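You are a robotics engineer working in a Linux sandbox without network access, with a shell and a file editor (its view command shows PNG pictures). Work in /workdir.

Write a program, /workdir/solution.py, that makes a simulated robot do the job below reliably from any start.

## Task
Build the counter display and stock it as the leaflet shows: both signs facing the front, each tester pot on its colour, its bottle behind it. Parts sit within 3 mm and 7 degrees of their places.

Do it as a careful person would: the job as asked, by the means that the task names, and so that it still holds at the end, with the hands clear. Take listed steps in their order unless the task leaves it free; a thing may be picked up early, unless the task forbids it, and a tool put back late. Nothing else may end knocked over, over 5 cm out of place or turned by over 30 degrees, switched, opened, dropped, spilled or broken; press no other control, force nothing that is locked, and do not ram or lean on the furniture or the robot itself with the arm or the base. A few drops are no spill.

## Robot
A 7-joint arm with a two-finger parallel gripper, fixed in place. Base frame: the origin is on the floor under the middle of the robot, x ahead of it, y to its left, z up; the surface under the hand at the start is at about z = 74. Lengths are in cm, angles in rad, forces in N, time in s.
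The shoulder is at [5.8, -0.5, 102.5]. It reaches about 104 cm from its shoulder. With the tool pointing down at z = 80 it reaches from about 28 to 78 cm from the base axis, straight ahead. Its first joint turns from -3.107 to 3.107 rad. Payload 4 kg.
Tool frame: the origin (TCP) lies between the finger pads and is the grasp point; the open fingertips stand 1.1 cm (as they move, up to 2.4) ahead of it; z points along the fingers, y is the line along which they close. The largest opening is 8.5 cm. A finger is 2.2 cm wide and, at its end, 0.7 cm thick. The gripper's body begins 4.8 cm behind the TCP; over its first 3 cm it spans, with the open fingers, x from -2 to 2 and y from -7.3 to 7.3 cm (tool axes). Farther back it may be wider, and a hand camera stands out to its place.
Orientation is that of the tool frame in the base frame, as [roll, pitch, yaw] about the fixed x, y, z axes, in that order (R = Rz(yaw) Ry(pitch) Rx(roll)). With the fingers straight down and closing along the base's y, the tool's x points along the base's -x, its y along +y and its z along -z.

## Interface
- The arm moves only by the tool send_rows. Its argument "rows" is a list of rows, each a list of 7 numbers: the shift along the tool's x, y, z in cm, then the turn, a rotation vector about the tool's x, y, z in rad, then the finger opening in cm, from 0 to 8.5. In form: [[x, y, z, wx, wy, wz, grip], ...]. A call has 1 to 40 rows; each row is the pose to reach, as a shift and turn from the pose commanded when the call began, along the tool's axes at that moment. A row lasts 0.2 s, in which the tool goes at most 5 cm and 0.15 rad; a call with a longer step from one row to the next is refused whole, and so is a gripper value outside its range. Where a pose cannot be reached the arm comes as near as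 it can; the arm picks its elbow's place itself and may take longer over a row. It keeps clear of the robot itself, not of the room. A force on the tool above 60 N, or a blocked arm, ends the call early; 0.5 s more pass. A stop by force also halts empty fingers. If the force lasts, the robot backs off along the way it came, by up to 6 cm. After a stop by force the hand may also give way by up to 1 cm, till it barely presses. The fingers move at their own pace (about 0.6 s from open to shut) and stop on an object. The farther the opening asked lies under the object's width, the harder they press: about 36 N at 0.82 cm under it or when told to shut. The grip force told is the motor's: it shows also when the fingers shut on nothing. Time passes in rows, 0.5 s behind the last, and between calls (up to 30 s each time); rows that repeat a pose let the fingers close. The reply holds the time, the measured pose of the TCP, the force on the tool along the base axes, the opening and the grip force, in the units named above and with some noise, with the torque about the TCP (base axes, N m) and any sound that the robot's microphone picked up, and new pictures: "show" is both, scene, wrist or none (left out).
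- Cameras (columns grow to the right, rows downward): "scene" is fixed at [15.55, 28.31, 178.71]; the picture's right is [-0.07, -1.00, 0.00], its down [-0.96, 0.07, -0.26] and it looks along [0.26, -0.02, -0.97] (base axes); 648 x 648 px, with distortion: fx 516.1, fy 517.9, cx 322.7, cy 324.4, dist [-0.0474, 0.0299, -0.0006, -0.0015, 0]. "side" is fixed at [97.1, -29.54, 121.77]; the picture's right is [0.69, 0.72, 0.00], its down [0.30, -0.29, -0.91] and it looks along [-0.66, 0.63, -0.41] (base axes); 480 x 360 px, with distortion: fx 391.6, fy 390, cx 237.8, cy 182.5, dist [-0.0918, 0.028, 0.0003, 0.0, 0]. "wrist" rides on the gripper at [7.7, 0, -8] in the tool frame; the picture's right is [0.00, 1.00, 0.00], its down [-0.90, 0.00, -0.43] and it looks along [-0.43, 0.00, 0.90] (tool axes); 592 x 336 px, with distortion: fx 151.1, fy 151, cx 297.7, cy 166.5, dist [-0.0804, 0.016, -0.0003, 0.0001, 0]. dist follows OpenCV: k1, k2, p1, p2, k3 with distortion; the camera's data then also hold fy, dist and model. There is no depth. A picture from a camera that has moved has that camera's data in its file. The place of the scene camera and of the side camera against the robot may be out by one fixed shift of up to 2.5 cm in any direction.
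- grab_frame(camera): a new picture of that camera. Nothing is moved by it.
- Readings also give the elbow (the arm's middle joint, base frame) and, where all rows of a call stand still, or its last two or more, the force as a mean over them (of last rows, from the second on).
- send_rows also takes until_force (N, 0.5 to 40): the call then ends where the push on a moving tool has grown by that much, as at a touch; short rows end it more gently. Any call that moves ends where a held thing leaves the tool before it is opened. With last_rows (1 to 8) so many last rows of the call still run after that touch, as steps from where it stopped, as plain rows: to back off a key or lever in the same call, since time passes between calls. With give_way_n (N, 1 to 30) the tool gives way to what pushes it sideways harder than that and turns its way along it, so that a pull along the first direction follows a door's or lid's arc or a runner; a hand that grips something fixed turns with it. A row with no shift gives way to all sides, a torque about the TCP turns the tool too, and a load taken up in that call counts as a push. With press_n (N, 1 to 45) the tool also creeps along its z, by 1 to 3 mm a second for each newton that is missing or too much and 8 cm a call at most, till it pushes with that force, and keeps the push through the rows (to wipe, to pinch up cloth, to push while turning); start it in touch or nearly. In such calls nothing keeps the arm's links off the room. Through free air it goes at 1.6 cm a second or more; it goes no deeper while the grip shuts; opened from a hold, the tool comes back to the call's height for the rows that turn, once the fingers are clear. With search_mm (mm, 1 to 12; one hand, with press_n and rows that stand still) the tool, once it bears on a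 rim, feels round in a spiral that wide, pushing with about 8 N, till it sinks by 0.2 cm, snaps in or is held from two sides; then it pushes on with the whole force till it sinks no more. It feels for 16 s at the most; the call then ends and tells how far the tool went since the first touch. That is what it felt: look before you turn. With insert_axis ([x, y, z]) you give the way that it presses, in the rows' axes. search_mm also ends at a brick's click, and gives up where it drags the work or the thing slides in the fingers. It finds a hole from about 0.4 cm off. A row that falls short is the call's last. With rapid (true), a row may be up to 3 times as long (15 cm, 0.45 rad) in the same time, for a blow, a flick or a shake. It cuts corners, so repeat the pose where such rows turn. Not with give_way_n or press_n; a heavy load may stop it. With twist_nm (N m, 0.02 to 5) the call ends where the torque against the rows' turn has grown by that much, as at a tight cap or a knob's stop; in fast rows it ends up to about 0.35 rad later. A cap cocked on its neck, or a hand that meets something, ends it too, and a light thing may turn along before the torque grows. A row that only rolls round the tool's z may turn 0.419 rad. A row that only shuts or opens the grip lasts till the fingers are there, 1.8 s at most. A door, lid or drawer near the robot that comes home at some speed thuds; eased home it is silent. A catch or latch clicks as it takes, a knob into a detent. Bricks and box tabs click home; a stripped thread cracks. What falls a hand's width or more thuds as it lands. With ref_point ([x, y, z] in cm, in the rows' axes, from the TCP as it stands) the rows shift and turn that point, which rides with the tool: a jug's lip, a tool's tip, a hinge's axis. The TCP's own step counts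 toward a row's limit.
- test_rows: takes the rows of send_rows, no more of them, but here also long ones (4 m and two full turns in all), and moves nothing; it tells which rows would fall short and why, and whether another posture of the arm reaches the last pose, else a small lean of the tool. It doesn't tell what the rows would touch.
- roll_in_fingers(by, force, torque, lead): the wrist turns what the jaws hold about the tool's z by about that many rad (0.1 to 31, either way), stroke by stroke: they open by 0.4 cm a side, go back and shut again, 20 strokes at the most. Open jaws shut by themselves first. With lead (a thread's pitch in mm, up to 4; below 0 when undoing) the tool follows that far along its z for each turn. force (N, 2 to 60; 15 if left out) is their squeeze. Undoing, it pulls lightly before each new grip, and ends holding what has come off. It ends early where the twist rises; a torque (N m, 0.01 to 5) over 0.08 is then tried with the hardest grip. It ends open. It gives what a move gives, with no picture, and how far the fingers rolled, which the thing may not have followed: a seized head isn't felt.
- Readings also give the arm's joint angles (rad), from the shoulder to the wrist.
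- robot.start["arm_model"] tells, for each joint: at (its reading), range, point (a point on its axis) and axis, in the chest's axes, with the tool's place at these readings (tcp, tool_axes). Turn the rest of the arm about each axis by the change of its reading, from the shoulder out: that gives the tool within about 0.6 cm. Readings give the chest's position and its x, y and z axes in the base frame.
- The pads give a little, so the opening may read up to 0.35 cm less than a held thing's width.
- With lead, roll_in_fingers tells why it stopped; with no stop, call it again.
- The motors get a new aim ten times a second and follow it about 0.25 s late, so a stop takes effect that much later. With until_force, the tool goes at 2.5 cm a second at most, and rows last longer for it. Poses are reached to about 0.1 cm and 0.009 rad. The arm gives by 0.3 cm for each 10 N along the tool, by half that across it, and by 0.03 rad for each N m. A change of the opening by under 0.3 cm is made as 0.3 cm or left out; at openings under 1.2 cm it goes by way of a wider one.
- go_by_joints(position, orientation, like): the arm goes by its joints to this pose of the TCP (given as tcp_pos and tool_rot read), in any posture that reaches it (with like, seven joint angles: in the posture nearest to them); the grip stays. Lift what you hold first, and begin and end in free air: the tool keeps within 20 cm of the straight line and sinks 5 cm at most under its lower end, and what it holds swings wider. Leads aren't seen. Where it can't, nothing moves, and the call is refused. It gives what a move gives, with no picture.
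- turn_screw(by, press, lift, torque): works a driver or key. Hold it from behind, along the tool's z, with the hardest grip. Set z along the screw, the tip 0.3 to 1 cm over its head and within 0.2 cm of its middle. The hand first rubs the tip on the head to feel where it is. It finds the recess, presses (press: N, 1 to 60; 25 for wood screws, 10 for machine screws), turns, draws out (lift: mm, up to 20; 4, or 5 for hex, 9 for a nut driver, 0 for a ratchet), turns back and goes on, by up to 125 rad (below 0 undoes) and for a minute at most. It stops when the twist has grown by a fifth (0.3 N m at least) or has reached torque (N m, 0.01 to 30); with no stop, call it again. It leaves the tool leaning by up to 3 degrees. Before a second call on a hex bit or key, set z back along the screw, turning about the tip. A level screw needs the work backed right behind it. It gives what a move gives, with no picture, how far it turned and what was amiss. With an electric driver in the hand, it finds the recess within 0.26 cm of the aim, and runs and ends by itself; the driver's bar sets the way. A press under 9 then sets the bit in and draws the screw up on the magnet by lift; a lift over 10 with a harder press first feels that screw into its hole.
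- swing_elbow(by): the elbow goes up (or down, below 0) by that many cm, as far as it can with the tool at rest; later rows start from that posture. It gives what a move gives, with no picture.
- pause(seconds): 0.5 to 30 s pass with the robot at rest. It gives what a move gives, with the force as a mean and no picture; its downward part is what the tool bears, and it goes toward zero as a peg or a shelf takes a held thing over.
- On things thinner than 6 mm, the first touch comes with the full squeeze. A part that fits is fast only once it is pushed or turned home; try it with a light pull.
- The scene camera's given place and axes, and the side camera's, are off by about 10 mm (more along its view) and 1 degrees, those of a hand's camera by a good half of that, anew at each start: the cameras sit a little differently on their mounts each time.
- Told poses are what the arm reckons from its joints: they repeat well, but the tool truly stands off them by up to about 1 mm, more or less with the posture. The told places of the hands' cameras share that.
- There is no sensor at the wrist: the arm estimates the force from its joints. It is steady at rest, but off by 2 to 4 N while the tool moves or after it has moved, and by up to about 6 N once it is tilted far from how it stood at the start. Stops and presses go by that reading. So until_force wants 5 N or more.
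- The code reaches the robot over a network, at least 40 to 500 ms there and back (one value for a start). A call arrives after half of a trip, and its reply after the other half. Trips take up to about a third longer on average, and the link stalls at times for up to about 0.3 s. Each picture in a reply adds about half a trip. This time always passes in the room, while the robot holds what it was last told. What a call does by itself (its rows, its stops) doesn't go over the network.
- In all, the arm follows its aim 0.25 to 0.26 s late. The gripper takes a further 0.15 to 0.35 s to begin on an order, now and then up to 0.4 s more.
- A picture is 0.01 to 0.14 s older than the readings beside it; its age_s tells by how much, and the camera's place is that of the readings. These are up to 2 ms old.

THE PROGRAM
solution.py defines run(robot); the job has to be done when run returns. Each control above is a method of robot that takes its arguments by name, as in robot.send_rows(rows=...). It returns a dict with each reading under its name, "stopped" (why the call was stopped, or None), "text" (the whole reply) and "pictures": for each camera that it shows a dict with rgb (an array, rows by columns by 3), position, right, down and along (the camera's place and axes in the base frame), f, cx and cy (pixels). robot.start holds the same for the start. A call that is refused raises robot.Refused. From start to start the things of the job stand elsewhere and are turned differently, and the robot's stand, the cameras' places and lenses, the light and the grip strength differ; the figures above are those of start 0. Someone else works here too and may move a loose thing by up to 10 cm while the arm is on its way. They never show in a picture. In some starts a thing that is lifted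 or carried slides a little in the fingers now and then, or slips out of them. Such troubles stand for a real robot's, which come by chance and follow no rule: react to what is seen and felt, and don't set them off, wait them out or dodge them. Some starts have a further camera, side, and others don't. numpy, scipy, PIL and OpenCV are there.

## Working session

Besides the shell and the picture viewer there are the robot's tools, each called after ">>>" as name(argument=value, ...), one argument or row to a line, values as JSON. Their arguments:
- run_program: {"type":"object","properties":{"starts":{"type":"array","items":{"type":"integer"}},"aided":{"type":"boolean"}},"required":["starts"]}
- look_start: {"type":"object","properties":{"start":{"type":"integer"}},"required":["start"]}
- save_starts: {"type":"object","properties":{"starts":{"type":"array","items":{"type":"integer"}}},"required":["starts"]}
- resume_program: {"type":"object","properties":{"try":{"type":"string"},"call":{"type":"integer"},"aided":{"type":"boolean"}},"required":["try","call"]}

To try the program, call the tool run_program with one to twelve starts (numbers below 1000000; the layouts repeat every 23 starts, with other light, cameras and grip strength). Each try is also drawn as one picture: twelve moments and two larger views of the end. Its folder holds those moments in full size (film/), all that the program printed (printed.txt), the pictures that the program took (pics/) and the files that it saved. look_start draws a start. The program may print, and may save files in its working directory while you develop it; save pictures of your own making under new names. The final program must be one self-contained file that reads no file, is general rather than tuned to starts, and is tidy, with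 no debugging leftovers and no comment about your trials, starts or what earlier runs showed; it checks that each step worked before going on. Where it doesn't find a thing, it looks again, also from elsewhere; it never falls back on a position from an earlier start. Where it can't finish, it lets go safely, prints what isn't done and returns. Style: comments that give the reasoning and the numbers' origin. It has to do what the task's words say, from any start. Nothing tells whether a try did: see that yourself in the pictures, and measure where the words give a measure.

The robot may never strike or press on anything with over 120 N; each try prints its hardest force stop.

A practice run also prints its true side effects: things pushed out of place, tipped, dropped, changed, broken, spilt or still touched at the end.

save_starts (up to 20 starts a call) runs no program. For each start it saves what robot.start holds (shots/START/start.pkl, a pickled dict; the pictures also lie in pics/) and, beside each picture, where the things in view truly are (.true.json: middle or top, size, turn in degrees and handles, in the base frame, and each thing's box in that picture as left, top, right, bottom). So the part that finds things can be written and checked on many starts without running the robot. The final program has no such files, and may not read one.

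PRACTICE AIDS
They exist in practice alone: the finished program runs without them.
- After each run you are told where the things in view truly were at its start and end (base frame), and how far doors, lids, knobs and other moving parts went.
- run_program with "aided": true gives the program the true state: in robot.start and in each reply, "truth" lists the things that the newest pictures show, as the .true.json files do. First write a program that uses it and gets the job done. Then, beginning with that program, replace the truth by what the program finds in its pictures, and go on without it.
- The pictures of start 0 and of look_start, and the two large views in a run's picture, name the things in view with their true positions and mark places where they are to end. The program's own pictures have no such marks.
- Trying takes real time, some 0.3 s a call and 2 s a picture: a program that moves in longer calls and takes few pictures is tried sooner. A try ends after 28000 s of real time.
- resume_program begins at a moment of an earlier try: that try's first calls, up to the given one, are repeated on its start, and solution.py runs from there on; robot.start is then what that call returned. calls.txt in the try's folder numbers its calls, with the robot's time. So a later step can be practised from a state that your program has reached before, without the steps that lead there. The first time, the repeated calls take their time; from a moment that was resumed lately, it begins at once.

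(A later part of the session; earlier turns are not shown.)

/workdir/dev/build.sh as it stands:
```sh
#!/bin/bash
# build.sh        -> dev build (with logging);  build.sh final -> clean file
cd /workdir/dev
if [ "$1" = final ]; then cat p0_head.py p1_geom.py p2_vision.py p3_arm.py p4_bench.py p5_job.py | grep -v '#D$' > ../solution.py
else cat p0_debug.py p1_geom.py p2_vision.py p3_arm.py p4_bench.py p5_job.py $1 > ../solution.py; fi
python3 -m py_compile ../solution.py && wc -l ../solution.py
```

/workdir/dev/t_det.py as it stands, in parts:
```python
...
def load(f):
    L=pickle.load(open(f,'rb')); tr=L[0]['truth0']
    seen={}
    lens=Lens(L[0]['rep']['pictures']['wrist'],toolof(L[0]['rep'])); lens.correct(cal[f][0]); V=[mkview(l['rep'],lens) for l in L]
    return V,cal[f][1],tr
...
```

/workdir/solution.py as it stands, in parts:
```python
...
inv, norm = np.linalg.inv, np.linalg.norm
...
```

>>> run_program(
  starts=[110,111,112,113,114,115,116,117,118,119],
)

```text
start 110: the program ran to its end; ended at 678 s after 203 calls; force stops 0; side effects: none; picture: runs/028_start110/film.png
truly, at the start (base frame, cm): display base middle [51.9, 28.5, 74.9], turned 37.0 degrees; display side middle [26.5, 50.0, 77.8], turned -45.0 degrees; display side middle [21.1, 44.7, 77.8], turned -45.0 degrees; display step middle [35.3, 46.8, 75.1], turned 45.0 degrees; header board middle [25.6, 56.6, 80.9], turned 45.0 degrees; front sign middle [34.7, 58.1, 76.0], turned 45.0 degrees; tester pot middle [65.7, 7.8, 76.0], turned -55.0 degrees; tester bottle middle [80.0, 12.5, 78.0], turned -45.0 degrees; tester pot middle [78.7, 22.6, 76.0], turned -45.0 degrees; tester bottle middle [67.0, -0.7, 78.0], turned -45.0 degrees; tester pot middle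 [61.3, 4.9, 76.0], turned -45.0 degrees; tester bottle middle [84.4, 16.9, 78.0], turned -45.0 degrees; tester pot middle [70.0, 13.7, 76.0], turned -45.0 degrees; tester bottle middle [71.3, 3.7, 78.0], turned -45.0 degrees; tester pot middle [74.3, 18.1, 76.0], turned -45.0 degrees; tester bottle middle [75.7, 8.1, 78.0], turned -45.0 degrees
truly, at the end (base frame, cm): display base middle [51.9, 28.5, 74.9], turned 37.0 degrees; display side middle [39.1, 24.3, 78.0], turned 37.0 degrees; display side middle [59.7, 39.5, 78.0], turned -144.0 degrees; display step middle [49.4, 31.9, 81.0], turned 37.0 degrees; header board middle [48.3, 33.3, 87.0], turned 37.0 degrees; front sign middle [55.7, 23.4, 76.4], turned 36.0 degrees; tester pot middle [45.8, 20.7, 76.6], turned -137.0 degrees; tester bottle middle [42.2, 25.5, 84.5], turned 24.0 degrees; tester pot middle [49.7, 23.5, 76.6], turned 51.0 degrees; tester bottle middle [46.2, 28.3, 84.5], turned -112.0 degrees; tester pot middle [53.5, 26.4, 76.6], turned -125.0 degrees; tester bottle middle [50.0, 31.1, 84.5], turned 113.0 degrees; tester pot middle [57.3, 29.3, 76.6], turned 70.0 degrees; tester bottle middle [53.9, 34.0, 84.5], turned -125.0 degrees; tester pot middle [61.2, 32.1, 76.6], turned -171.0 degrees; tester bottle middle [57.7, 36.8, 84.5], turned 172.0 degrees

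start 111: the program ran to its end; ended at 676 s after 200 calls; force stops 0; side effects: none; picture: runs/028_start111/film.png
truly, at the start (base frame, cm): display base middle [51.1, 32.7, 74.9], turned 41.0 degrees; display side middle [26.9, 50.2, 77.8], turned -45.0 degrees; display side middle [21.6, 44.9, 77.8], turned -45.0 degrees; display step middle [35.7, 47.0, 75.1], turned 45.0 degrees; header board middle [26.0, 56.8, 80.9], turned 45.0 degrees; front sign middle [35.0, 58.3, 76.0], turned 45.0 degrees; tester pot middle [65.1, 8.9, 76.0], turned -45.0 degrees; tester bottle middle [79.5, 12.0, 78.0], turned -45.0 degrees; tester pot middle [78.2, 22.0, 76.0], turned -45.0 degrees; tester bottle middle [66.3, -1.1, 78.0], turned -45.0 degrees; tester pot middle [58.9, 5.3, 76.0], turned -58.0 degrees; tester bottle middle [83.9, 16.4, 78.0], turned -45.0 degrees; tester pot middle [69.4, 13.3, 76.0], turned -45.0 degrees; tester bottle middle [70.7, 3.2, 78.0], turned -45.0 degrees; tester pot middle [73.8, 17.7, 76.0], turned -45.0 degrees; tester bottle middle [75.1, 7.6, 78.0], turned -45.0 degrees
truly, at the end (base frame, cm): display base middle [50.9, 32.5, 74.9], turned 40.0 degrees; display side middle [38.4, 27.5, 78.0], turned 40.0 degrees; display side middle [57.9, 44.0, 78.0], turned -140.0 degrees; display step middle [48.1, 35.8, 81.0], turned 40.0 degrees; header board middle [47.0, 37.2, 87.0], turned 40.0 degrees; front sign middle [54.9, 27.6, 76.4], turned 40.0 degrees; tester pot middle [45.3, 24.3, 76.6], turned -126.0 degrees; tester bottle middle [41.3, 28.9, 84.5], turned 10.0 degrees; tester pot middle [48.9, 27.4, 76.6], turned 54.0 degrees; tester bottle middle [45.0, 31.9, 84.5], turned -171.0 degrees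; tester pot middle [52.5, 30.6, 76.6], turned -132.0 degrees; tester bottle middle [48.7, 35.1, 84.5], turned 27.0 degrees; tester pot middle [56.2, 33.6, 76.6], turned 74.0 degrees; tester bottle middle [52.4, 38.2, 84.5], turned -120.0 degrees; tester pot middle [59.8, 36.8, 76.6], turned 74.0 degrees; tester bottle middle [56.0, 41.3, 84.5], turned 131.0 degrees

start 112: the program ran to its end; ended at 686 s after 202 calls; force stops 0; side effects: none; picture: runs/028_start112/film.png
truly, at the start (base frame, cm): display base middle [43.2, 40.1, 74.9], turned 30.0 degrees; display side middle [23.3, 60.8, 77.8], turned -45.0 degrees; display side middle [18.0, 55.5, 77.8], turned -45.0 degrees; display step middle [32.2, 57.6, 75.1], turned 45.0 degrees; header board middle [22.4, 67.4, 80.9], turned 45.0 degrees; front sign middle [31.5, 68.9, 76.0], turned 45.0 degrees; tester pot middle [61.3, 19.5, 76.0], turned -47.0 degrees; tester bottle middle [75.9, 22.2, 78.0], turned -47.0 degrees; tester pot middle [74.9, 32.3, 76.0], turned -47.0 degrees; tester bottle middle [62.3, 9.4, 78.0], turned -47.0 degrees; tester pot middle [56.8, 15.3, 76.0], turned -47.0 degrees; tester bottle middle [80.4, 26.4, 78.0], turned -47.0 degrees; tester pot middle [65.9, 23.8, 76.0], turned -47.0 degrees; tester bottle middle [66.8, 13.7, 78.0], turned -47.0 degrees; tester pot middle [70.4, 28.0, 76.0], turned -47.0 degrees; tester bottle middle [71.3, 17.9, 78.0], turned -47.0 degrees
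truly, at the end (base frame, cm): display base middle [43.2, 40.1, 74.9], turned 30.0 degrees; display side middle [52.1, 50.3, 78.0], turned -150.0 degrees; display side middle [30.1, 37.4, 78.0], turned -150.0 degrees; display step middle [41.1, 43.9, 81.0], turned 30.0 degrees; header board middle [40.2, 45.5, 87.0], turned 31.0 degrees; front sign middle [46.4, 34.6, 76.4], turned 30.0 degrees; tester pot middle [36.3, 33.0, 76.6], turned -122.0 degrees; tester bottle middle [33.2, 38.3, 84.5], turned -16.0 degrees; tester pot middle [40.5, 35.4, 76.6], turned 43.0 degrees; tester bottle middle [37.5, 40.6, 84.5], turned -152.0 degrees; tester pot middle [44.5, 37.9, 76.6], turned 166.0 degrees; tester bottle middle [41.6, 43.1, 84.5], turned 107.0 degrees; tester pot middle [48.7, 40.2, 76.6], turned -135.0 degrees; tester bottle middle [45.7, 45.6, 84.5], turned -133.0 degrees; tester pot middle [52.9, 42.7, 76.6], turned 47.0 degrees; tester bottle middle [49.9, 48.0, 84.5], turned -1.0 degrees

start 113: the program ran to its end; ended at 726 s after 202 calls; force stops 0; side effects: none; picture: runs/028_start113/film.png
truly, at the start (base frame, cm): display base middle [49.4, 26.8, 74.9], turned -56.0 degrees; display side middle [23.3, 46.7, 77.8], turned -45.0 degrees; display side middle [18.0, 41.4, 77.8], turned -45.0 degrees; display step middle [32.2, 43.5, 75.1], turned 45.0 degrees; header board middle [22.4, 53.2, 80.9], turned 45.0 degrees; front sign middle [31.5, 54.8, 76.0], turned 45.0 degrees; tester pot middle [61.5, 5.4, 76.0], turned -45.0 degrees; tester bottle middle [75.9, 8.5, 78.0], turned -45.0 degrees; tester pot middle [74.7, 18.5, 76.0], turned -45.0 degrees; tester bottle middle [62.8, -4.7, 78.0], turned -45.0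 degrees; tester pot middle [57.1, 1.0, 76.0], turned -45.0 degrees; tester bottle middle [80.3, 12.9, 78.0], turned -45.0 degrees; tester pot middle [66.9, 8.1, 76.0], turned 158.0 degrees; tester bottle middle [67.2, -0.3, 78.0], turned -45.0 degrees; tester pot middle [70.3, 14.1, 76.0], turned -45.0 degrees; tester bottle middle [71.6, 4.1, 78.0], turned -45.0 degrees
truly, at the end (base frame, cm): display base middle [49.4, 26.8, 74.9], turned -56.0 degrees; display side middle [45.9, 39.8, 78.0], turned -57.0 degrees; display side middle [60.1, 18.5, 78.0], turned -56.0 degrees; display step middle [53.0, 29.2, 81.0], turned -56.0 degrees; header board middle [54.5, 30.2, 87.0], turned -56.0 degrees; front sign middle [44.2, 23.3, 76.4], turned -57.0 degrees; tester pot middle [41.9, 33.5, 76.6], turned 67.0 degrees; tester bottle middle [46.9, 36.8, 84.5], turned -117.0 degrees; tester pot middle [44.5, 29.4, 76.6], turned -38.0 degrees; tester bottle middle [49.6, 32.6, 84.5], turned -72.0 degrees; tester pot middle [47.3, 25.4, 76.6], turned -53.0 degrees; tester bottle middle [52.2, 28.7, 84.5], turned -57.0 degrees; tester pot middle [49.9, 21.4, 76.6], turned 148.0 degrees; tester bottle middle [54.9, 24.7, 84.5], turned -37.0 degrees; tester pot middle [52.6, 17.4, 76.6], turned -22.0 degrees; tester bottle middle [57.5, 20.7, 84.5], turned -83.0 degrees

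start 114: the program ran to its end; ended at 634 s after 197 calls; force stops 0; side effects: none; picture: runs/028_start114/film.png
truly, at the start (base frame, cm): display base middle [52.5, 27.3, 74.9], turned 51.0 degrees; display side middle [23.3, 53.7, 77.8], turned -45.0 degrees; display side middle [18.0, 48.4, 77.8], turned -45.0 degrees; display step middle [32.2, 50.6, 75.1], turned 45.0 degrees; header board middle [22.4, 60.3, 80.9], turned 45.0 degrees; front sign middle [31.5, 61.9, 76.0], turned 45.0 degrees; tester pot middle [61.7, 11.8, 76.0], turned -41.0 degrees; tester bottle middle [75.9, 15.9, 78.0], turned -41.0 degrees; tester pot middle [74.0, 25.8, 76.0], turned -41.0 degrees; tester bottle middle [63.7, 1.9, 78.0], turned -41.0 degrees; tester pot middle [57.7, 7.1, 76.0], turned -41.0 degrees; tester bottle middle [80.0, 20.5, 78.0], turned -41.0 degrees; tester pot middle [65.5, 17.6, 76.0], turned -72.0 degrees; tester bottle middle [67.8, 6.5, 78.0], turned -41.0 degrees; tester pot middle [69.9, 21.1, 76.0], turned -41.0 degrees; tester bottle middle [71.8, 11.2, 78.0], turned -41.0 degrees
truly, at the end (base frame, cm): display base middle [52.5, 27.3, 74.9], turned 51.0 degrees; display side middle [41.1, 20.2, 78.0], turned 51.0 degrees; display side middle [57.3, 40.0, 78.0], turned -129.0 degrees; display step middle [49.1, 30.1, 81.0], turned 51.0 degrees; header board middle [47.8, 31.2, 87.0], turned 51.0 degrees; front sign middle [57.4, 23.4, 76.4], turned 51.0 degrees; tester pot middle [48.4, 18.4, 76.6], turned 41.0 degrees; tester bottle middle [43.7, 22.0, 84.5], turned 40.0 degrees; tester pot middle [51.6, 22.0, 76.6], turned 71.0 degrees; tester bottle middle [46.7, 25.8, 84.5], turned 23.0 degrees;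 tester pot middle [54.5, 25.7, 76.6], turned -2.0 degrees; tester bottle middle [49.9, 29.5, 84.5], turned 130.0 degrees; tester pot middle [57.6, 29.4, 76.6], turned -126.0 degrees; tester bottle middle [52.8, 33.3, 84.5], turned 26.0 degrees; tester pot middle [60.6, 33.2, 76.6], turned -18.0 degrees; tester bottle middle [55.9, 36.9, 84.5], turned -18.0 degrees

start 115: the program ran to its end; ended at 773 s after 211 calls; force stops 0; side effects: none; picture: runs/028_start115/film.png
truly, at the start (base frame, cm): display base middle [46.8, 34.7, 74.9], turned -133.0 degrees; display side middle [19.8, 57.3, 77.8], turned -45.0 degrees; display side middle [14.5, 52.0, 77.8], turned -45.0 degrees; display step middle [28.6, 54.1, 75.1], turned 45.0 degrees; header board middle [18.9, 63.8, 80.9], turned 45.0 degrees; front sign middle [27.9, 65.4, 76.0], turned 45.0 degrees; tester pot middle [58.5, 16.3, 76.0], turned -48.0 degrees; tester bottle middle [73.1, 18.6, 78.0], turned -48.0 degrees; tester pot middle [72.4, 28.7, 76.0], turned -48.0 degrees; tester bottle middle [59.2, 6.2, 78.0], turned -48.0 degrees; tester pot middle [53.8, 10.9, 76.0], turned 131.0 degrees; tester bottle middle [77.8, 24.9, 78.0], turned 129.0 degrees; tester pot middle [63.1, 20.5, 76.0], turned -48.0 degrees; tester bottle middle [63.8, 10.4, 78.0], turned -48.0 degrees; tester pot middle [67.7, 24.6, 76.0], turned -48.0 degrees; tester bottle middle [68.4, 14.5, 78.0], turned -48.0 degrees
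truly, at the end (base frame, cm): display base middle [46.8, 34.7, 74.9], turned -133.0 degrees; display side middle [58.7, 41.0, 78.0], turned -134.0 degrees; display side middle [41.1, 22.4, 78.0], turned -134.0 degrees; display step middle [49.9, 31.8, 81.0], turned -134.0 degrees; header board middle [51.3, 30.6, 87.0], turned -134.0 degrees; front sign middle [42.2, 39.1, 76.4], turned -133.0 degrees; tester pot middle [51.5, 43.4, 76.6], turned 32.0 degrees; tester bottle middle [55.9, 39.4, 84.5], turned 179.0 degrees; tester pot middle [48.2, 40.0, 76.6], turned -122.0 degrees; tester bottle middle [52.6, 35.9, 84.5], turned 29.0 degrees; tester pot middle [44.9, 36.4, 76.6], turned 34.0 degrees; tester bottle middle [49.2, 32.4, 84.5], turned 116.0 degrees; tester pot middle [41.5, 33.0, 76.6], turned 80.0 degrees; tester bottle middle [46.0, 28.9, 84.5], turned 14.0 degrees; tester pot middle [38.2, 29.6, 76.6], turned -122.0 degrees; tester bottle middle [42.6, 25.4, 84.5], turned -42.0 degrees

start 116: the program ran to its end; ended at 822 s after 222 calls; force stops 0; side effects: none; picture: runs/028_start116/film.png
truly, at the start (base frame, cm): display base middle [48.4, 37.6, 74.9], turned -146.0 degrees; display side middle [19.8, 64.3, 77.8], turned -45.0 degrees; display side middle [14.5, 59.0, 77.8], turned -45.0 degrees; display step middle [28.7, 61.2, 75.1], turned 45.0 degrees; header board middle [18.9, 70.9, 80.9], turned 45.0 degrees; front sign middle [27.9, 72.5, 76.0], turned 45.0 degrees; tester pot middle [57.8, 23.2, 76.0], turned -47.0 degrees; tester bottle middle [72.4, 25.8, 78.0], turned -47.0 degrees; tester pot middle [71.5, 35.8, 76.0], turned -47.0 degrees; tester bottle middle [58.7, 13.2, 78.0], turned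 -47.0 degrees; tester pot middle [53.3, 19.0, 76.0], turned -47.0 degrees; tester bottle middle [76.9, 30.0, 78.0], turned -47.0 degrees; tester pot middle [62.4, 27.4, 76.0], turned -47.0 degrees; tester bottle middle [63.3, 17.4, 78.0], turned -47.0 degrees; tester pot middle [67.0, 31.6, 76.0], turned -47.0 degrees; tester bottle middle [67.8, 21.6, 78.0], turned -47.0 degrees
truly, at the end (base frame, cm): display base middle [48.4, 37.7, 74.9], turned -146.0 degrees; display side middle [40.2, 26.9, 78.0], turned 34.0 degrees; display side middle [61.4, 41.3, 78.0], turned -146.0 degrees; display step middle [50.8, 34.1, 81.0], turned -146.0 degrees; header board middle [51.8, 32.6, 87.0], turned -146.0 degrees; front sign middle [44.8, 42.9, 76.4], turned -146.0 degrees; tester pot middle [54.8, 45.2, 76.6], turned 49.0 degrees; tester bottle middle [58.2, 40.2, 84.5], turned 166.0 degrees; tester pot middle [50.9, 42.6, 76.6], turned -133.0 degrees; tester bottle middle [54.3, 37.6, 84.5], turned -178.0 degrees; tester pot middle [47.0, 39.8, 76.6], turned 100.0 degrees; tester bottle middle [50.4, 34.9, 84.5], turned -89.0 degrees; tester pot middle [43.0, 37.2, 76.6], turned -132.0 degrees; tester bottle middle [46.4, 32.2, 84.5], turned -176.0 degrees; tester pot middle [39.0, 34.5, 76.6], turned 170.0 degrees; tester bottle middle [42.3, 29.5, 84.5], turned 127.0 degrees

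start 117: the program ran to its end; ended at 694 s after 197 calls; force stops 0; side effects: none; picture: runs/028_start117/film.png
truly, at the start (base frame, cm): display base middle [49.7, 29.8, 74.9], turned -45.0 degrees; display side middle [26.9, 50.2, 77.8], turned -45.0 degrees; display side middle [21.6, 44.9, 77.8], turned -45.0 degrees; display step middle [35.7, 47.0, 75.1], turned 45.0 degrees; header board middle [26.0, 56.8, 80.9], turned 45.0 degrees; front sign middle [35.0, 58.3, 76.0], turned 45.0 degrees; tester pot middle [66.1, 9.1, 76.0], turned -46.0 degrees; tester bottle middle [80.6, 11.9, 78.0], turned -46.0 degrees; tester pot middle [79.5, 22.0, 76.0], turned -46.0 degrees; tester bottle middle [67.1, -1.0, 78.0], turned -46.0 degrees; tester pot middle [61.6, 4.8, 76.0], turned -46.0 degrees; tester bottle middle [86.2, 17.2, 78.0], turned 165.0 degrees; tester pot middle [70.6, 13.4, 76.0], turned -46.0 degrees; tester bottle middle [71.6, 3.3, 78.0], turned -46.0 degrees; tester pot middle [75.1, 17.7, 76.0], turned -46.0 degrees; tester bottle middle [76.1, 7.6, 78.0], turned -46.0 degrees
truly, at the end (base frame, cm): display base middle [49.7, 29.8, 74.9], turned -45.0 degrees; display side middle [43.8, 41.9, 78.0], turned -45.0 degrees; display side middle [61.8, 23.7, 78.0], turned -45.0 degrees; display step middle [52.7, 32.8, 81.0], turned -45.0 degrees; header board middle [54.0, 34.0, 87.0], turned -45.0 degrees; front sign middle [45.2, 25.3, 76.4], turned -45.0 degrees; tester pot middle [41.2, 34.7, 76.6], turned -31.0 degrees; tester bottle middle [45.3, 39.0, 84.5], turned 13.0 degrees; tester pot middle [44.5, 31.4, 76.6], turned -14.0 degrees; tester bottle middle [48.7, 35.5, 84.5], turned -32.0 degrees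; tester pot middle [47.9, 27.9, 76.6], turned 135.0 degrees; tester bottle middle [52.0, 32.1, 84.5], turned -122.0 degrees; tester pot middle [51.3, 24.5, 76.6], turned -14.0 degrees; tester bottle middle [55.4, 28.7, 84.5], turned 165.0 degrees; tester pot middle [54.6, 21.1, 76.6], turned 105.0 degrees; tester bottle middle [58.9, 25.4, 84.5], turned 74.0 degrees

start 118: the program ran to its end; ended at 765 s after 205 calls; force stops 0; side effects: none; picture: runs/028_start118/film.png
truly, at the start (base frame, cm): display base middle [60.2, 35.7, 74.9], turned -52.0 degrees; display side middle [30.4, 53.7, 77.8], turned -45.0 degrees; display side middle [25.1, 48.4, 77.8], turned -45.0 degrees; display step middle [39.3, 50.5, 75.1], turned 45.0 degrees; header board middle [29.5, 60.3, 80.9], turned 45.0 degrees; front sign middle [38.6, 61.9, 76.0], turned 45.0 degrees; tester pot middle [68.0, 11.2, 76.0], turned -44.0 degrees; tester bottle middle [82.4, 14.6, 78.0], turned -44.0 degrees; tester pot middle [80.9, 24.6, 76.0], turned -44.0 degrees; tester bottle middle [69.4, 1.2, 78.0], turned -44.0 degrees; tester pot middle [63.7, 6.7, 76.0], turned -44.0 degrees; tester bottle middle [86.7, 19.0, 78.0], turned -44.0 degrees; tester pot middle [72.3, 15.7, 76.0], turned -44.0 degrees; tester bottle middle [73.7, 5.6, 78.0], turned -44.0 degrees; tester pot middle [76.6, 20.1, 76.0], turned -44.0 degrees; tester bottle middle [78.0, 10.1, 78.0], turned -44.0 degrees
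truly, at the end (base frame, cm): display base middle [57.9, 33.7, 74.9], turned -52.0 degrees; display side middle [69.2, 26.3, 78.0], turned 128.0 degrees; display side middle [53.4, 46.4, 78.0], turned 128.0 degrees; display step middle [61.3, 36.4, 81.0], turned -52.0 degrees; header board middle [62.8, 37.4, 87.0], turned -52.0 degrees; front sign middle [53.0, 29.8, 76.4], turned -52.0 degrees; tester pot middle [49.9, 39.6, 76.6], turned 86.0 degrees; tester bottle middle [54.7, 43.4, 84.5], turned -5.0 degrees; tester pot middle [52.9, 35.9, 76.6], turned -19.0 degrees; tester bottle middle [57.6, 39.6, 84.5], turned -85.0 degrees; tester pot middle [55.9, 32.1, 76.6], turned -119.0 degrees; tester bottle middle [60.6, 35.8, 84.5], turned 8.0 degrees; tester pot middle [58.9, 28.3, 76.6], turned -18.0 degrees; tester bottle middle [63.6, 32.1, 84.5], turned -80.0 degrees; tester pot middle [61.9, 24.6, 76.6], turned -48.0 degrees; tester bottle middle [66.6, 28.2, 84.5], turned -35.0 degrees

start 119: the program ran to its end; ended at 656 s after 193 calls; force stops 0; side effects: none; picture: runs/028_start119/film.png
truly, at the start (base frame, cm): display base middle [39.0, 36.9, 74.9], turned 131.0 degrees; display side middle [11.1, 55.9, 77.8], turned -46.0 degrees; display side middle [5.7, 50.7, 77.8], turned -46.0 degrees; display step middle [19.9, 52.6, 75.1], turned 44.0 degrees; header board middle [10.3, 62.5, 80.9], turned 44.0 degrees; front sign middle [19.4, 63.9, 76.0], turned 44.0 degrees; tester pot middle [51.7, 15.4, 76.0], turned -44.0 degrees; tester bottle middle [66.0, 18.8, 78.0], turned -44.0 degrees; tester pot middle [64.6, 28.8, 76.0], turned -44.0 degrees; tester bottle middle [53.2, 5.3, 78.0], turned -44.0 degrees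; tester pot middle [47.2, 9.2, 76.0], turned 0.0 degrees; tester bottle middle [70.3, 23.3, 78.0], turned -44.0 degrees; tester pot middle [56.0, 19.8, 76.0], turned -44.0 degrees; tester bottle middle [57.5, 9.8, 78.0], turned -44.0 degrees; tester pot middle [60.3, 24.3, 76.0], turned -44.0 degrees; tester bottle middle [61.8, 14.3, 78.0], turned -44.0 degrees
truly, at the end (base frame, cm): display base middle [39.0, 36.9, 74.9], turned 131.0 degrees; display side middle [44.2, 24.4, 78.0], turned 132.0 degrees; display side middle [27.2, 43.6, 78.0], turned 132.0 degrees; display step middle [35.7, 34.0, 81.0], turned 132.0 degrees; header board middle [34.4, 32.7, 87.0], turned 132.0 degrees; front sign middle [43.6, 41.1, 76.4], turned 131.0 degrees; tester pot middle [47.3, 31.4, 76.6], turned 119.0 degrees; tester bottle middle [42.8, 27.3, 84.5], turned 101.0 degrees; tester pot middle [44.1, 34.9, 76.6], turned 145.0 degrees; tester bottle middle [39.7, 31.0, 84.5], turned -17.0 degrees; tester pot middle [40.9, 38.5, 76.6], turned 45.0 degrees; tester bottle middle [36.3, 34.5, 84.5], turned 74.0 degrees; tester pot middle [37.7, 42.2, 76.6], turned 14.0 degrees; tester bottle middle [33.2, 38.1, 84.5], turned -26.0 degrees; tester pot middle [34.6, 45.8, 76.6], turned -60.0 degrees; tester bottle middle [30.0, 41.8, 84.5], turned 31.0 degrees
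```

```bash
cd /workdir/dev; cmp ../solution.py final_028.py && cmp ../solution.py ../runs/028_start110/solution.py && echo same; cat ../runs/028_start11*/printed.txt | wc -c; grep -l "left the tool" ../runs/028_start11*/calls.txt; head -5 ../runs/028_start110/calls.txt | cut -c1-200
cat > /tmp/m.py <<'EOF'
import numpy as np
# base, side, side, step, header, sign (x, y, z, yaw); then pot, bottle x5 (x, y); pot z 76.6 and bottle z 84.5 in every try
R={
110:"51.9 28.5 74.9 37|39.1 24.3 78.0 37|59.7 39.5 78.0 -144|49.4 31.9 81.0 37|48.3 33.3 87.0 37|55.7 23.4 76.4 36|45.8 20.7|42.2 25.5|49.7 23.5|46.2 28.3|53.5 26.4|50.0 31.1|57.3 29.3|53.9 34.0|61.2 32.1|57.7 36.8",
111:"50.9 32.5 74.9 40|38.4 27.5 78.0 40|57.9 44.0 78.0 -140|48.1 35.8 81.0 40|47.0 37.2 87.0 40|54.9 27.6 76.4 40|45.3 24.3|41.3 28.9|48.9 27.4|45.0 31.9|52.5 30.6|48.7 35.1|56.2 33.6|52.4 38.2|59.8 36.8|56.0 41.3",
112:"43.2 40.1 74.9 30|52.1 50.3 78.0 -150|30.1 37.4 78.0 -150|41.1 43.9 81.0 30|40.2 45.5 87.0 31|46.4 34.6 76.4 30|36.3 33.0|33.2 38.3|40.5 35.4|37.5 40.6|44.5 37.9|41.6 43.1|48.7 40.2|45.7 45.6|52.9 42.7|49.9 48.0",
113:"49.4 26.8 74.9 -56|45.9 39.8 78.0 -57|60.1 18.5 78.0 -56|53.0 29.2 81.0 -56|54.5 30.2 87.0 -56|44.2 23.3 76.4 -57|41.9 33.5|46.9 36.8|44.5 29.4|49.6 32.6|47.3 25.4|52.2 28.7|49.9 21.4|54.9 24.7|52.6 17.4|57.5 20.7",
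114:"52.5 27.3 74.9 51|41.1 20.2 78.0 51|57.3 40.0 78.0 -129|49.1 30.1 81.0 51|47.8 31.2 87.0 51|57.4 23.4 76.4 51|48.4 18.4|43.7 22.0|51.6 22.0|46.7 25.8|54.5 25.7|49.9 29.5|57.6 29.4|52.8 33.3|60.6 33.2|55.9 36.9",
115:"46.8 34.7 74.9 -133|58.7 41.0 78.0 -134|41.1 22.4 78.0 -134|49.9 31.8 81.0 -134|51.3 30.6 87.0 -134|42.2 39.1 76.4 -133|51.5 43.4|55.9 39.4|48.2 40.0|52.6 35.9|44.9 36.4|49.2 32.4|41.5 33.0|46.0 28.9|38.2 29.6|42.6 25.4",
116:"48.4 37.7 74.9 -146|40.2 26.9 78.0 34|61.4 41.3 78.0 -146|50.8 34.1 81.0 -146|51.8 32.6 87.0 -146|44.8 42.9 76.4 -146|54.8 45.2|58.2 40.2|50.9 42.6|54.3 37.6|47.0 39.8|50.4 34.9|43.0 37.2|46.4 32.2|39.0 34.5|42.3 29.5",
117:"49.7 29.8 74.9 -45|43.8 41.9 78.0 -45|61.8 23.7 78.0 -45|52.7 32.8 81.0 -45|54.0 34.0 87.0 -45|45.2 25.3 76.4 -45|41.2 34.7|45.3 39.0|44.5 31.4|48.7 35.5|47.9 27.9|52.0 32.1|51.3 24.5|55.4 28.7|54.6 21.1|58.9 25.4",
118:"57.9 33.7 74.9 -52|69.2 26.3 78.0 128|53.4 46.4 78.0 128|61.3 36.4 81.0 -52|62.8 37.4 87.0 -52|53.0 29.8 76.4 -52|49.9 39.6|54.7 43.4|52.9 35.9|57.6 39.6|55.9 32.1|60.6 35.8|58.9 28.3|63.6 32.1|61.9 24.6|66.6 28.2",
119:"39.0 36.9 74.9 131|44.2 24.4 78.0 132|27.2 43.6 78.0 132|35.7 34.0 81.0 132|34.4 32.7 87.0 132|43.6 41.1 76.4 131|47.3 31.4|42.8 27.3|44.1 34.9|39.7 31.0|40.9 38.5|36.3 34.5|37.7 42.2|33.2 38.1|34.6 45.8|30.0 41.8"}
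for s,t in R.items():
    P=[np.array(x.split(),float) for x in t.split('|')]; b=P[0]; best=None
    for dy in np.linspace(-.5,.5,11):  # the base's turn is told to a whole degree
        a=np.radians(b[3]+dy); M=np.array([[np.cos(a),np.sin(a)],[-np.sin(a),np.cos(a)]]); Q=[M@(p[:2]-b[:2]) for p in P[1:]]
        W=[(np.sign(Q[0][0])*12.8,4.3),(np.sign(Q[1][0])*12.8,4.3),(0,4.3),(0,6.1),(0,-6.3)]+[(4.8*k,y) for k in range(-2,3) for y in(-2.6,3.4)]
        d=np.linalg.norm(np.array(Q)-W,axis=1)
        if abs(dy)<1e-6: raw=d.max()
        if best is None or (d**2).sum()<(best**2).sum(): best=d
    yaw=[abs((p[3]-b[3]+90)%180-90) for p in P[1:3]]+[abs((p[3]-b[3]+180)%360-180) for p in P[3:6]]
    print(s,'worst mm: as told %.1f, turn unrounded %.1f'%(raw*10,best.max()*10),'worst deg',max(yaw))
EOF
python3 /tmp/m.py; python3 - <<'EOF'
from PIL import Image
im=Image.open('/workdir/runs/028_start110/film.png'); print(im.size)
import os; print(sorted(os.listdir('/workdir/runs/028_start110/film'))); print(sorted(os.listdir('/workdir/runs/028_start110/pics'))[-8:])
EOF
```

```text
same
0
1 6.2 s send_rows
2 9.8 s send_rows
3 13.8 s send_rows
4 19.2 s send_rows
5 23.3 s send_rows
110 worst mm: as told 2.6, turn unrounded 2.0 worst deg 1.0
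111 worst mm: as told 1.7, turn unrounded 1.3 worst deg 0.0
112 worst mm: as told 1.8, turn unrounded 1.7 worst deg 1.0
113 worst mm: as told 2.0, turn unrounded 1.4 worst deg 1.0
114 worst mm: as told 2.1, turn unrounded 1.8 worst deg 0.0
115 worst mm: as told 2.1, turn unrounded 1.3 worst deg 1.0
116 worst mm: as told 1.1, turn unrounded 1.0 worst deg 0.0
117 worst mm: as told 1.5, turn unrounded 1.5 worst deg 0.0
118 worst mm: as told 1.5, turn unrounded 1.3 worst deg 0.0
119 worst mm: as told 2.2, turn unrounded 2.1 worst deg 1.0
(1280, 1000)
['00_0s.png', '01_29s.png', '02_85s.png', '03_112s.png', '04_141s.png', '05_180s.png', '06_222s.png', '07_279s.png', '08_347s.png', '09_438s.png', '10_555s.png', '11_678s.png']
['242_wrist.json', '242_wrist.png', '243_wrist.json', '243_wrist.png', '244_wrist.json', '244_wrist.png', '245_wrist.json', '245_wrist.png']
```

View /workdir/runs/028_start118/film.png

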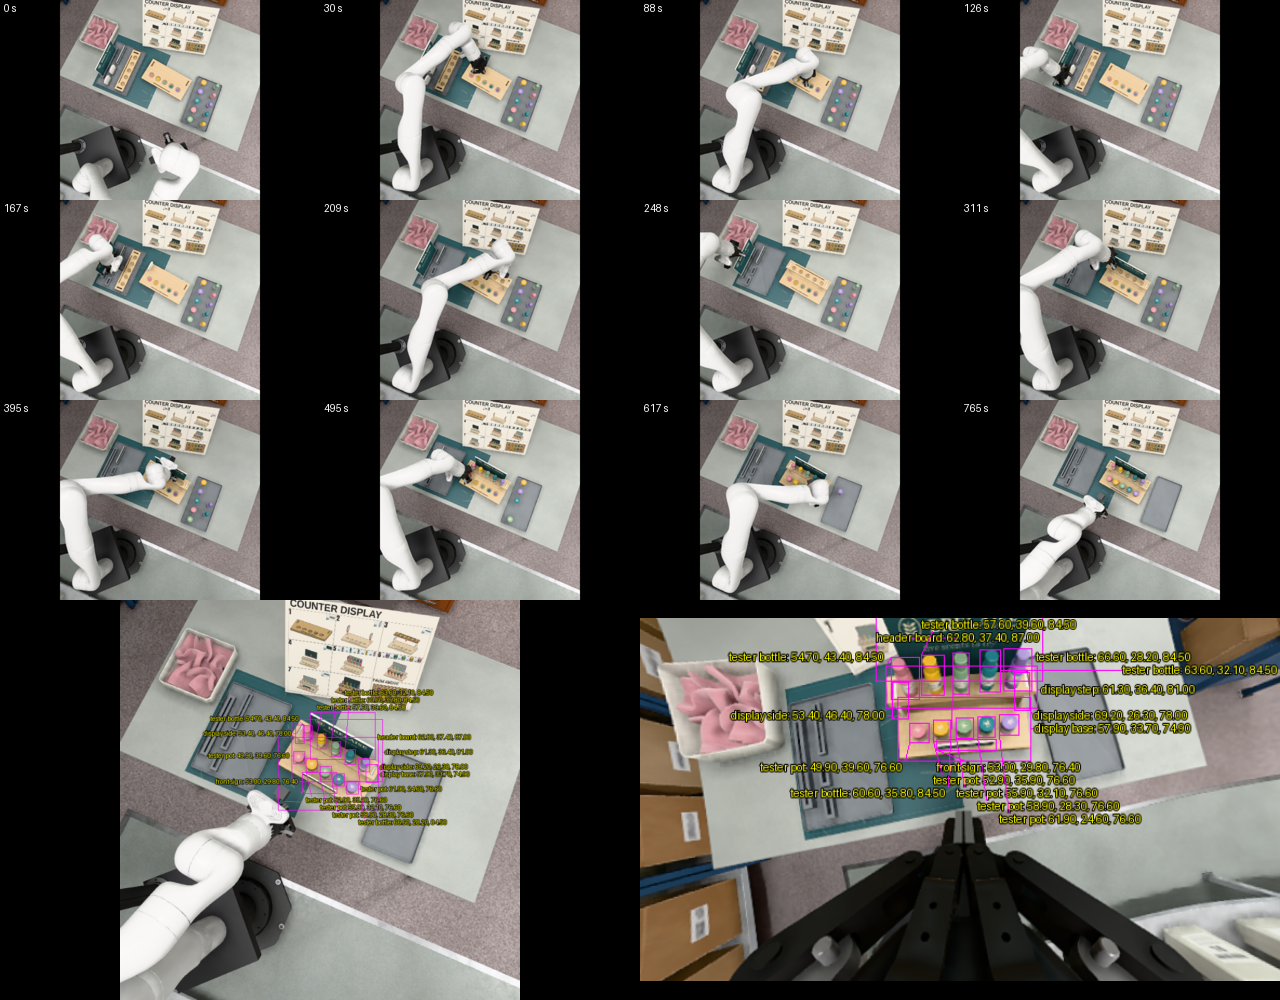

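```bash
cd /workdir; python3 - <<'EOF'
import cv2,glob,numpy as np
ims=[]
for s in range(110,120):
    F=sorted(glob.glob(f'runs/028_start{s}/pics/*_wrist.png')); print(s,len(F),end='; ')
    im=cv2.imread(F[-3] if len(F)>3 else F[-1])
    im=cv2.rotate(im[20:240,150:450],cv2.ROTATE_180); im=cv2.resize(im,None,fx=1.3,fy=1.3,interpolation=cv2.INTER_CUBIC)
    cv2.putText(im,str(s),(5,22),0,.8,(0,0,255),2); ims.append(im)
ims+= [ims[0]*0]*2
cv2.imwrite('/tmp/a.png',np.vstack([np.hstack(ims[i:i+4]) for i in (0,4,8)]))
EOF
```

```text
110 101; 111 101; 112 104; 113 99; 114 94; 115 94; 116 102; 117 94; 118 97; 119 94; 
```

View /tmp/a.png

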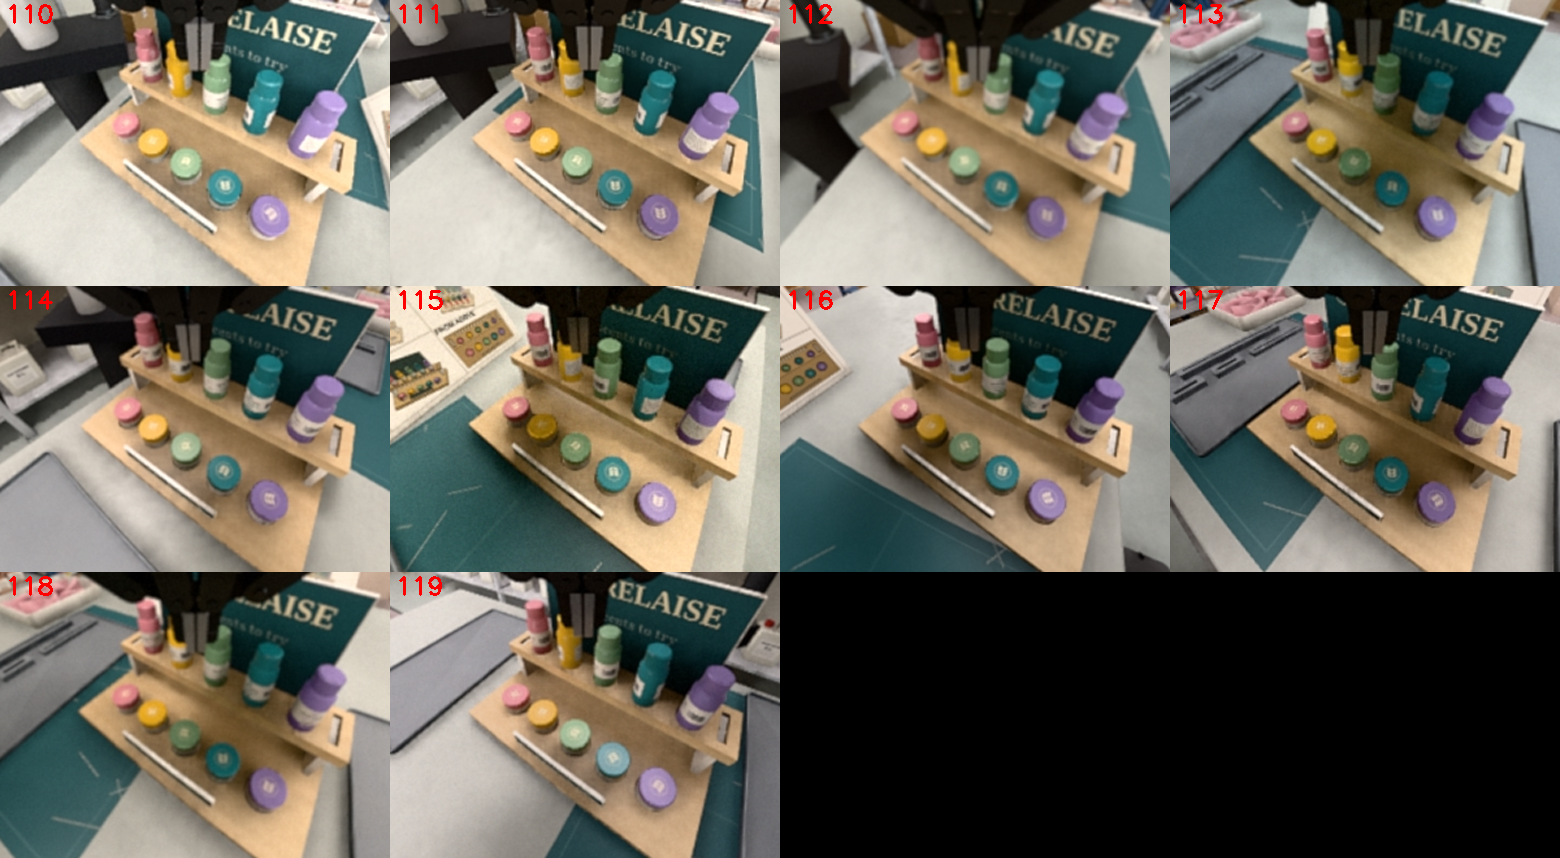

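```bash
cd /workdir; python3 - <<'EOF'
import glob,json,numpy as np
print(json.load(open(sorted(glob.glob('runs/028_start114/pics/*_wrist.json'))[20])).keys())
for s in (114,110,111,112,113,116,118):
    F=sorted(glob.glob(f'runs/028_start{s}/pics/*_wrist.json')); out=[]
    for i,f in enumerate(F):
        z=json.load(open(f))['position'][2]; out.append(('[%d]'%i if i%10==0 else '')+'%d'%round(z-74))
    print(s,' '.join(out))
EOF
```

```text
dict_keys(['position', 'right', 'down', 'along', 'f', 'cx', 'cy', 'fy', 'dist', 'model', 'age_s'])
114 [0]41 37 37 35 37 35 16 22 21 19 [10]16 19 13 18 16 18 20 14 18 17 [20]19 17 9 20 18 18 21 25 19 30 [30]28 31 27 20 15 26 24 25 20 15 [40]26 24 25 19 14 24 23 24 20 15 [50]26 24 25 20 15 26 24 25 16 10 [60]15 13 14 16 10 15 13 14 16 10 [70]15 13 14 16 10 14 13 14 16 10 [80]14 13 14 15 18 12 17 15 16 15 [90]23 24 32 37
110 [0]43 37 37 35 37 35 17 22 22 19 [10]16 19 13 18 16 18 20 14 18 17 [20]19 18 11 21 19 20 21 27 20 31 [30]29 31 27 27 34 27 31 29 32 27 [40]18 14 24 23 24 20 15 26 24 25 [50]17 13 23 22 23 20 15 26 24 25 [60]20 15 26 24 25 16 10 15 13 14 [70]16 10 15 13 14 16 10 15 13 14 [80]16 10 15 13 14 16 10 15 13 14 [90]15 18 12 17 15 16 14 25 25 32 [100]37
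111 [0]39 37 37 35 37 35 17 22 21 19 [10]17 19 13 17 16 18 20 14 18 17 [20]19 18 11 12 21 23 21 21 18 11 [30]21 19 19 21 27 20 31 29 32 27 [40]18 14 25 23 24 20 15 26 24 25 [50]17 12 23 22 23 20 15 26 24 25 [60]20 15 26 24 25 16 10 15 13 14 [70]16 10 14 13 14 16 10 15 13 14 [80]16 10 15 13 14 16 10 14 13 14 [90]15 18 12 17 15 16 14 24 24 32 [100]37
112 [0]33 37 37 35 37 35 16 22 22 19 [10]16 37 37 35 37 35 16 22 22 19 [20]16 19 13 18 16 18 21 15 20 18 [30]20 17 10 20 18 18 21 22 15 26 [40]24 27 27 20 15 26 24 25 20 15 [50]26 24 25 17 12 23 21 23 20 15 [60]26 24 25 20 15 26 24 25 16 10 [70]15 13 14 16 10 15 13 14 16 10 [80]15 13 14 16 10 15 13 14 16 10 [90]15 13 14 15 19 14 18 16 17 15 [100]23 23 32 37
113 [0]32 37 37 35 37 35 16 22 21 19 [10]16 19 13 18 16 18 20 14 19 17 [20]19 18 11 21 19 19 21 26 20 31 [30]29 32 27 19 14 25 23 24 19 14 [40]25 23 24 23 19 29 28 29 19 14 [50]25 23 24 20 15 26 24 25 16 10 [60]15 13 14 16 10 15 13 14 16 21 [70]23 21 21 16 10 15 13 14 16 10 [80]14 13 14 16 10 14 13 14 15 18 [90]12 17 15 16 16 24 25 32 37
116 [0]39 37 37 35 37 35 16 22 21 19 [10]16 20 14 18 17 19 19 13 17 16 [20]18 19 11 21 19 19 21 25 19 30 [30]28 30 27 20 15 26 24 25 20 15 [40]26 24 25 19 14 24 23 24 20 15 [50]26 24 25 20 15 26 24 25 16 10 [60]15 13 14 16 10 14 13 14 16 10 [70]15 13 14 16 10 14 13 14 16 10 [80]14 13 14 15 16 10 15 13 14 28 [90]32 29 29 37 35 36 35 15 24 24 [100]32 37
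118 [0]39 37 37 35 37 35 16 22 22 19 [10]16 17 28 19 13 18 16 18 19 13 [20]17 16 18 17 9 20 18 18 21 24 [30]18 29 27 29 27 18 14 24 23 24 [40]23 19 30 28 29 24 19 29 28 29 [50]24 19 30 28 29 19 14 24 23 24 [60]16 10 15 13 14 16 10 15 13 14 [70]16 10 15 13 14 16 10 15 13 14 [80]16 10 14 13 14 15 18 12 17 33 [90]15 16 16 24 24 29 37
```

```bash
cd /workdir; python3 - <<'EOF'
import cv2,glob,numpy as np
rows=[]
for s,idx in ((110,(30,31,32,33,35,38)),(111,(21,22,23,25,28,29)),(113,(67,68,69,71,73,74)),(116,(85,87,88,89,90,97))):
    F=sorted(glob.glob(f'runs/028_start{s}/pics/*_wrist.png')); r=[]
    for i in idx:
        im=cv2.imread(F[i])[20:290,150:450]; im=cv2.resize(im,None,fx=.88,fy=.88,interpolation=cv2.INTER_AREA)
        cv2.putText(im,f'{s}:{i}',(5,20),0,.7,(0,0,255),2); r.append(im)
    rows.append(np.hstack(r))
cv2.imwrite('/tmp/a.png',np.vstack(rows))
EOF
```

```text
(no output)
```

View /tmp/a.png

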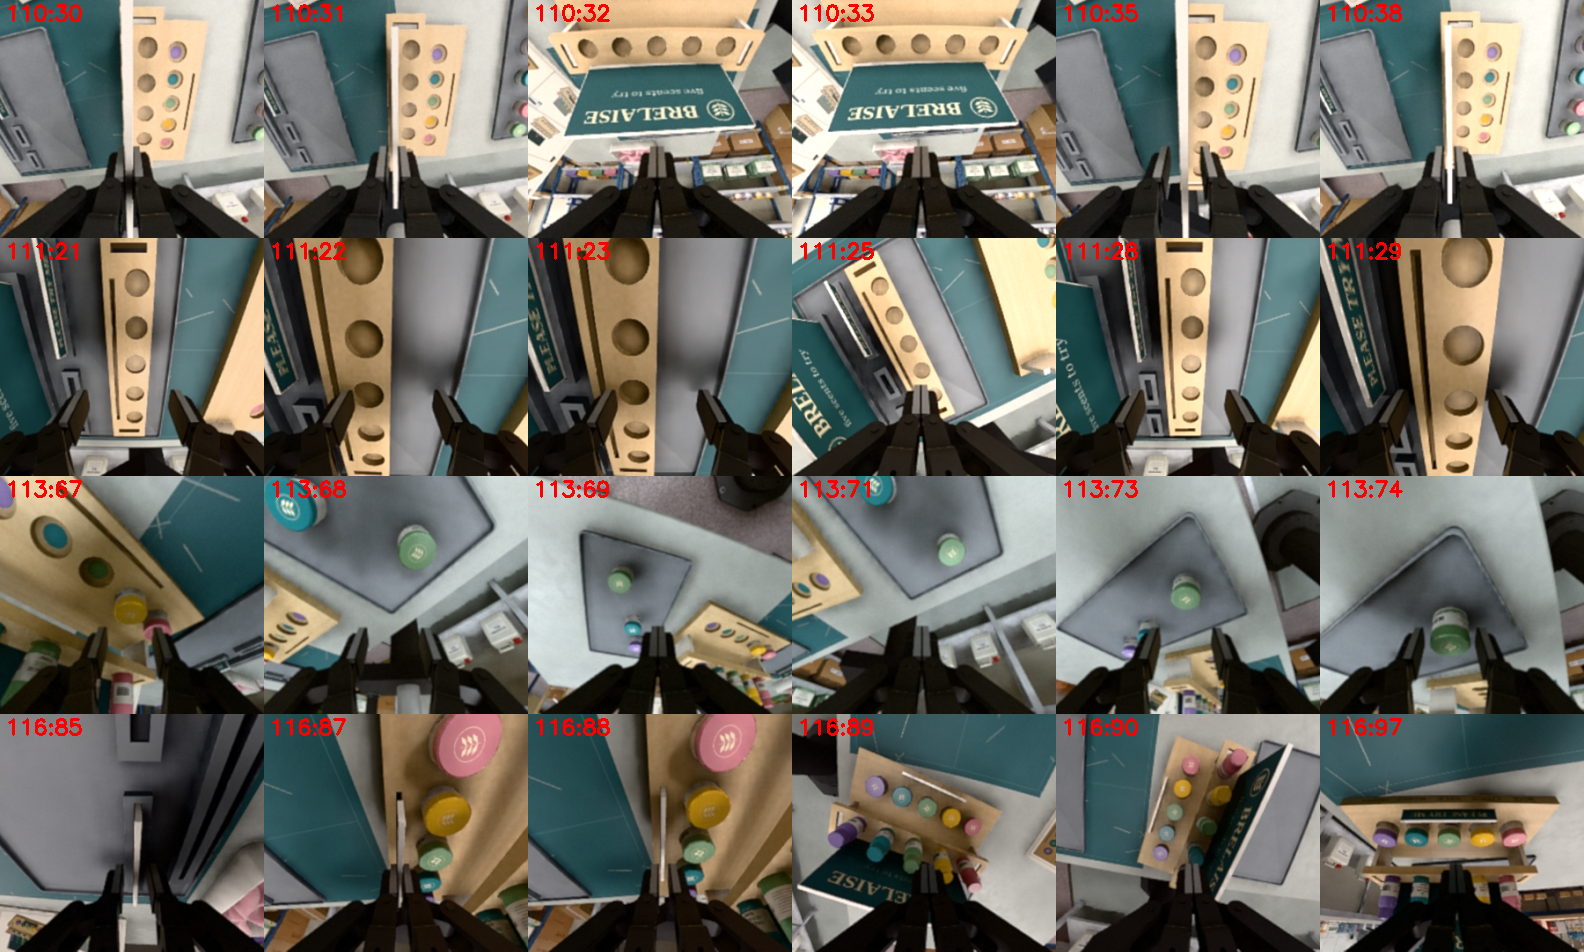

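```bash
cd /workdir/dev
for f in p1_geom p2_vision p3_arm p4_bench p5_job; do cp $f.py v28_$f.txt; done; ./build.sh
```

```text
1860 ../solution.py
```

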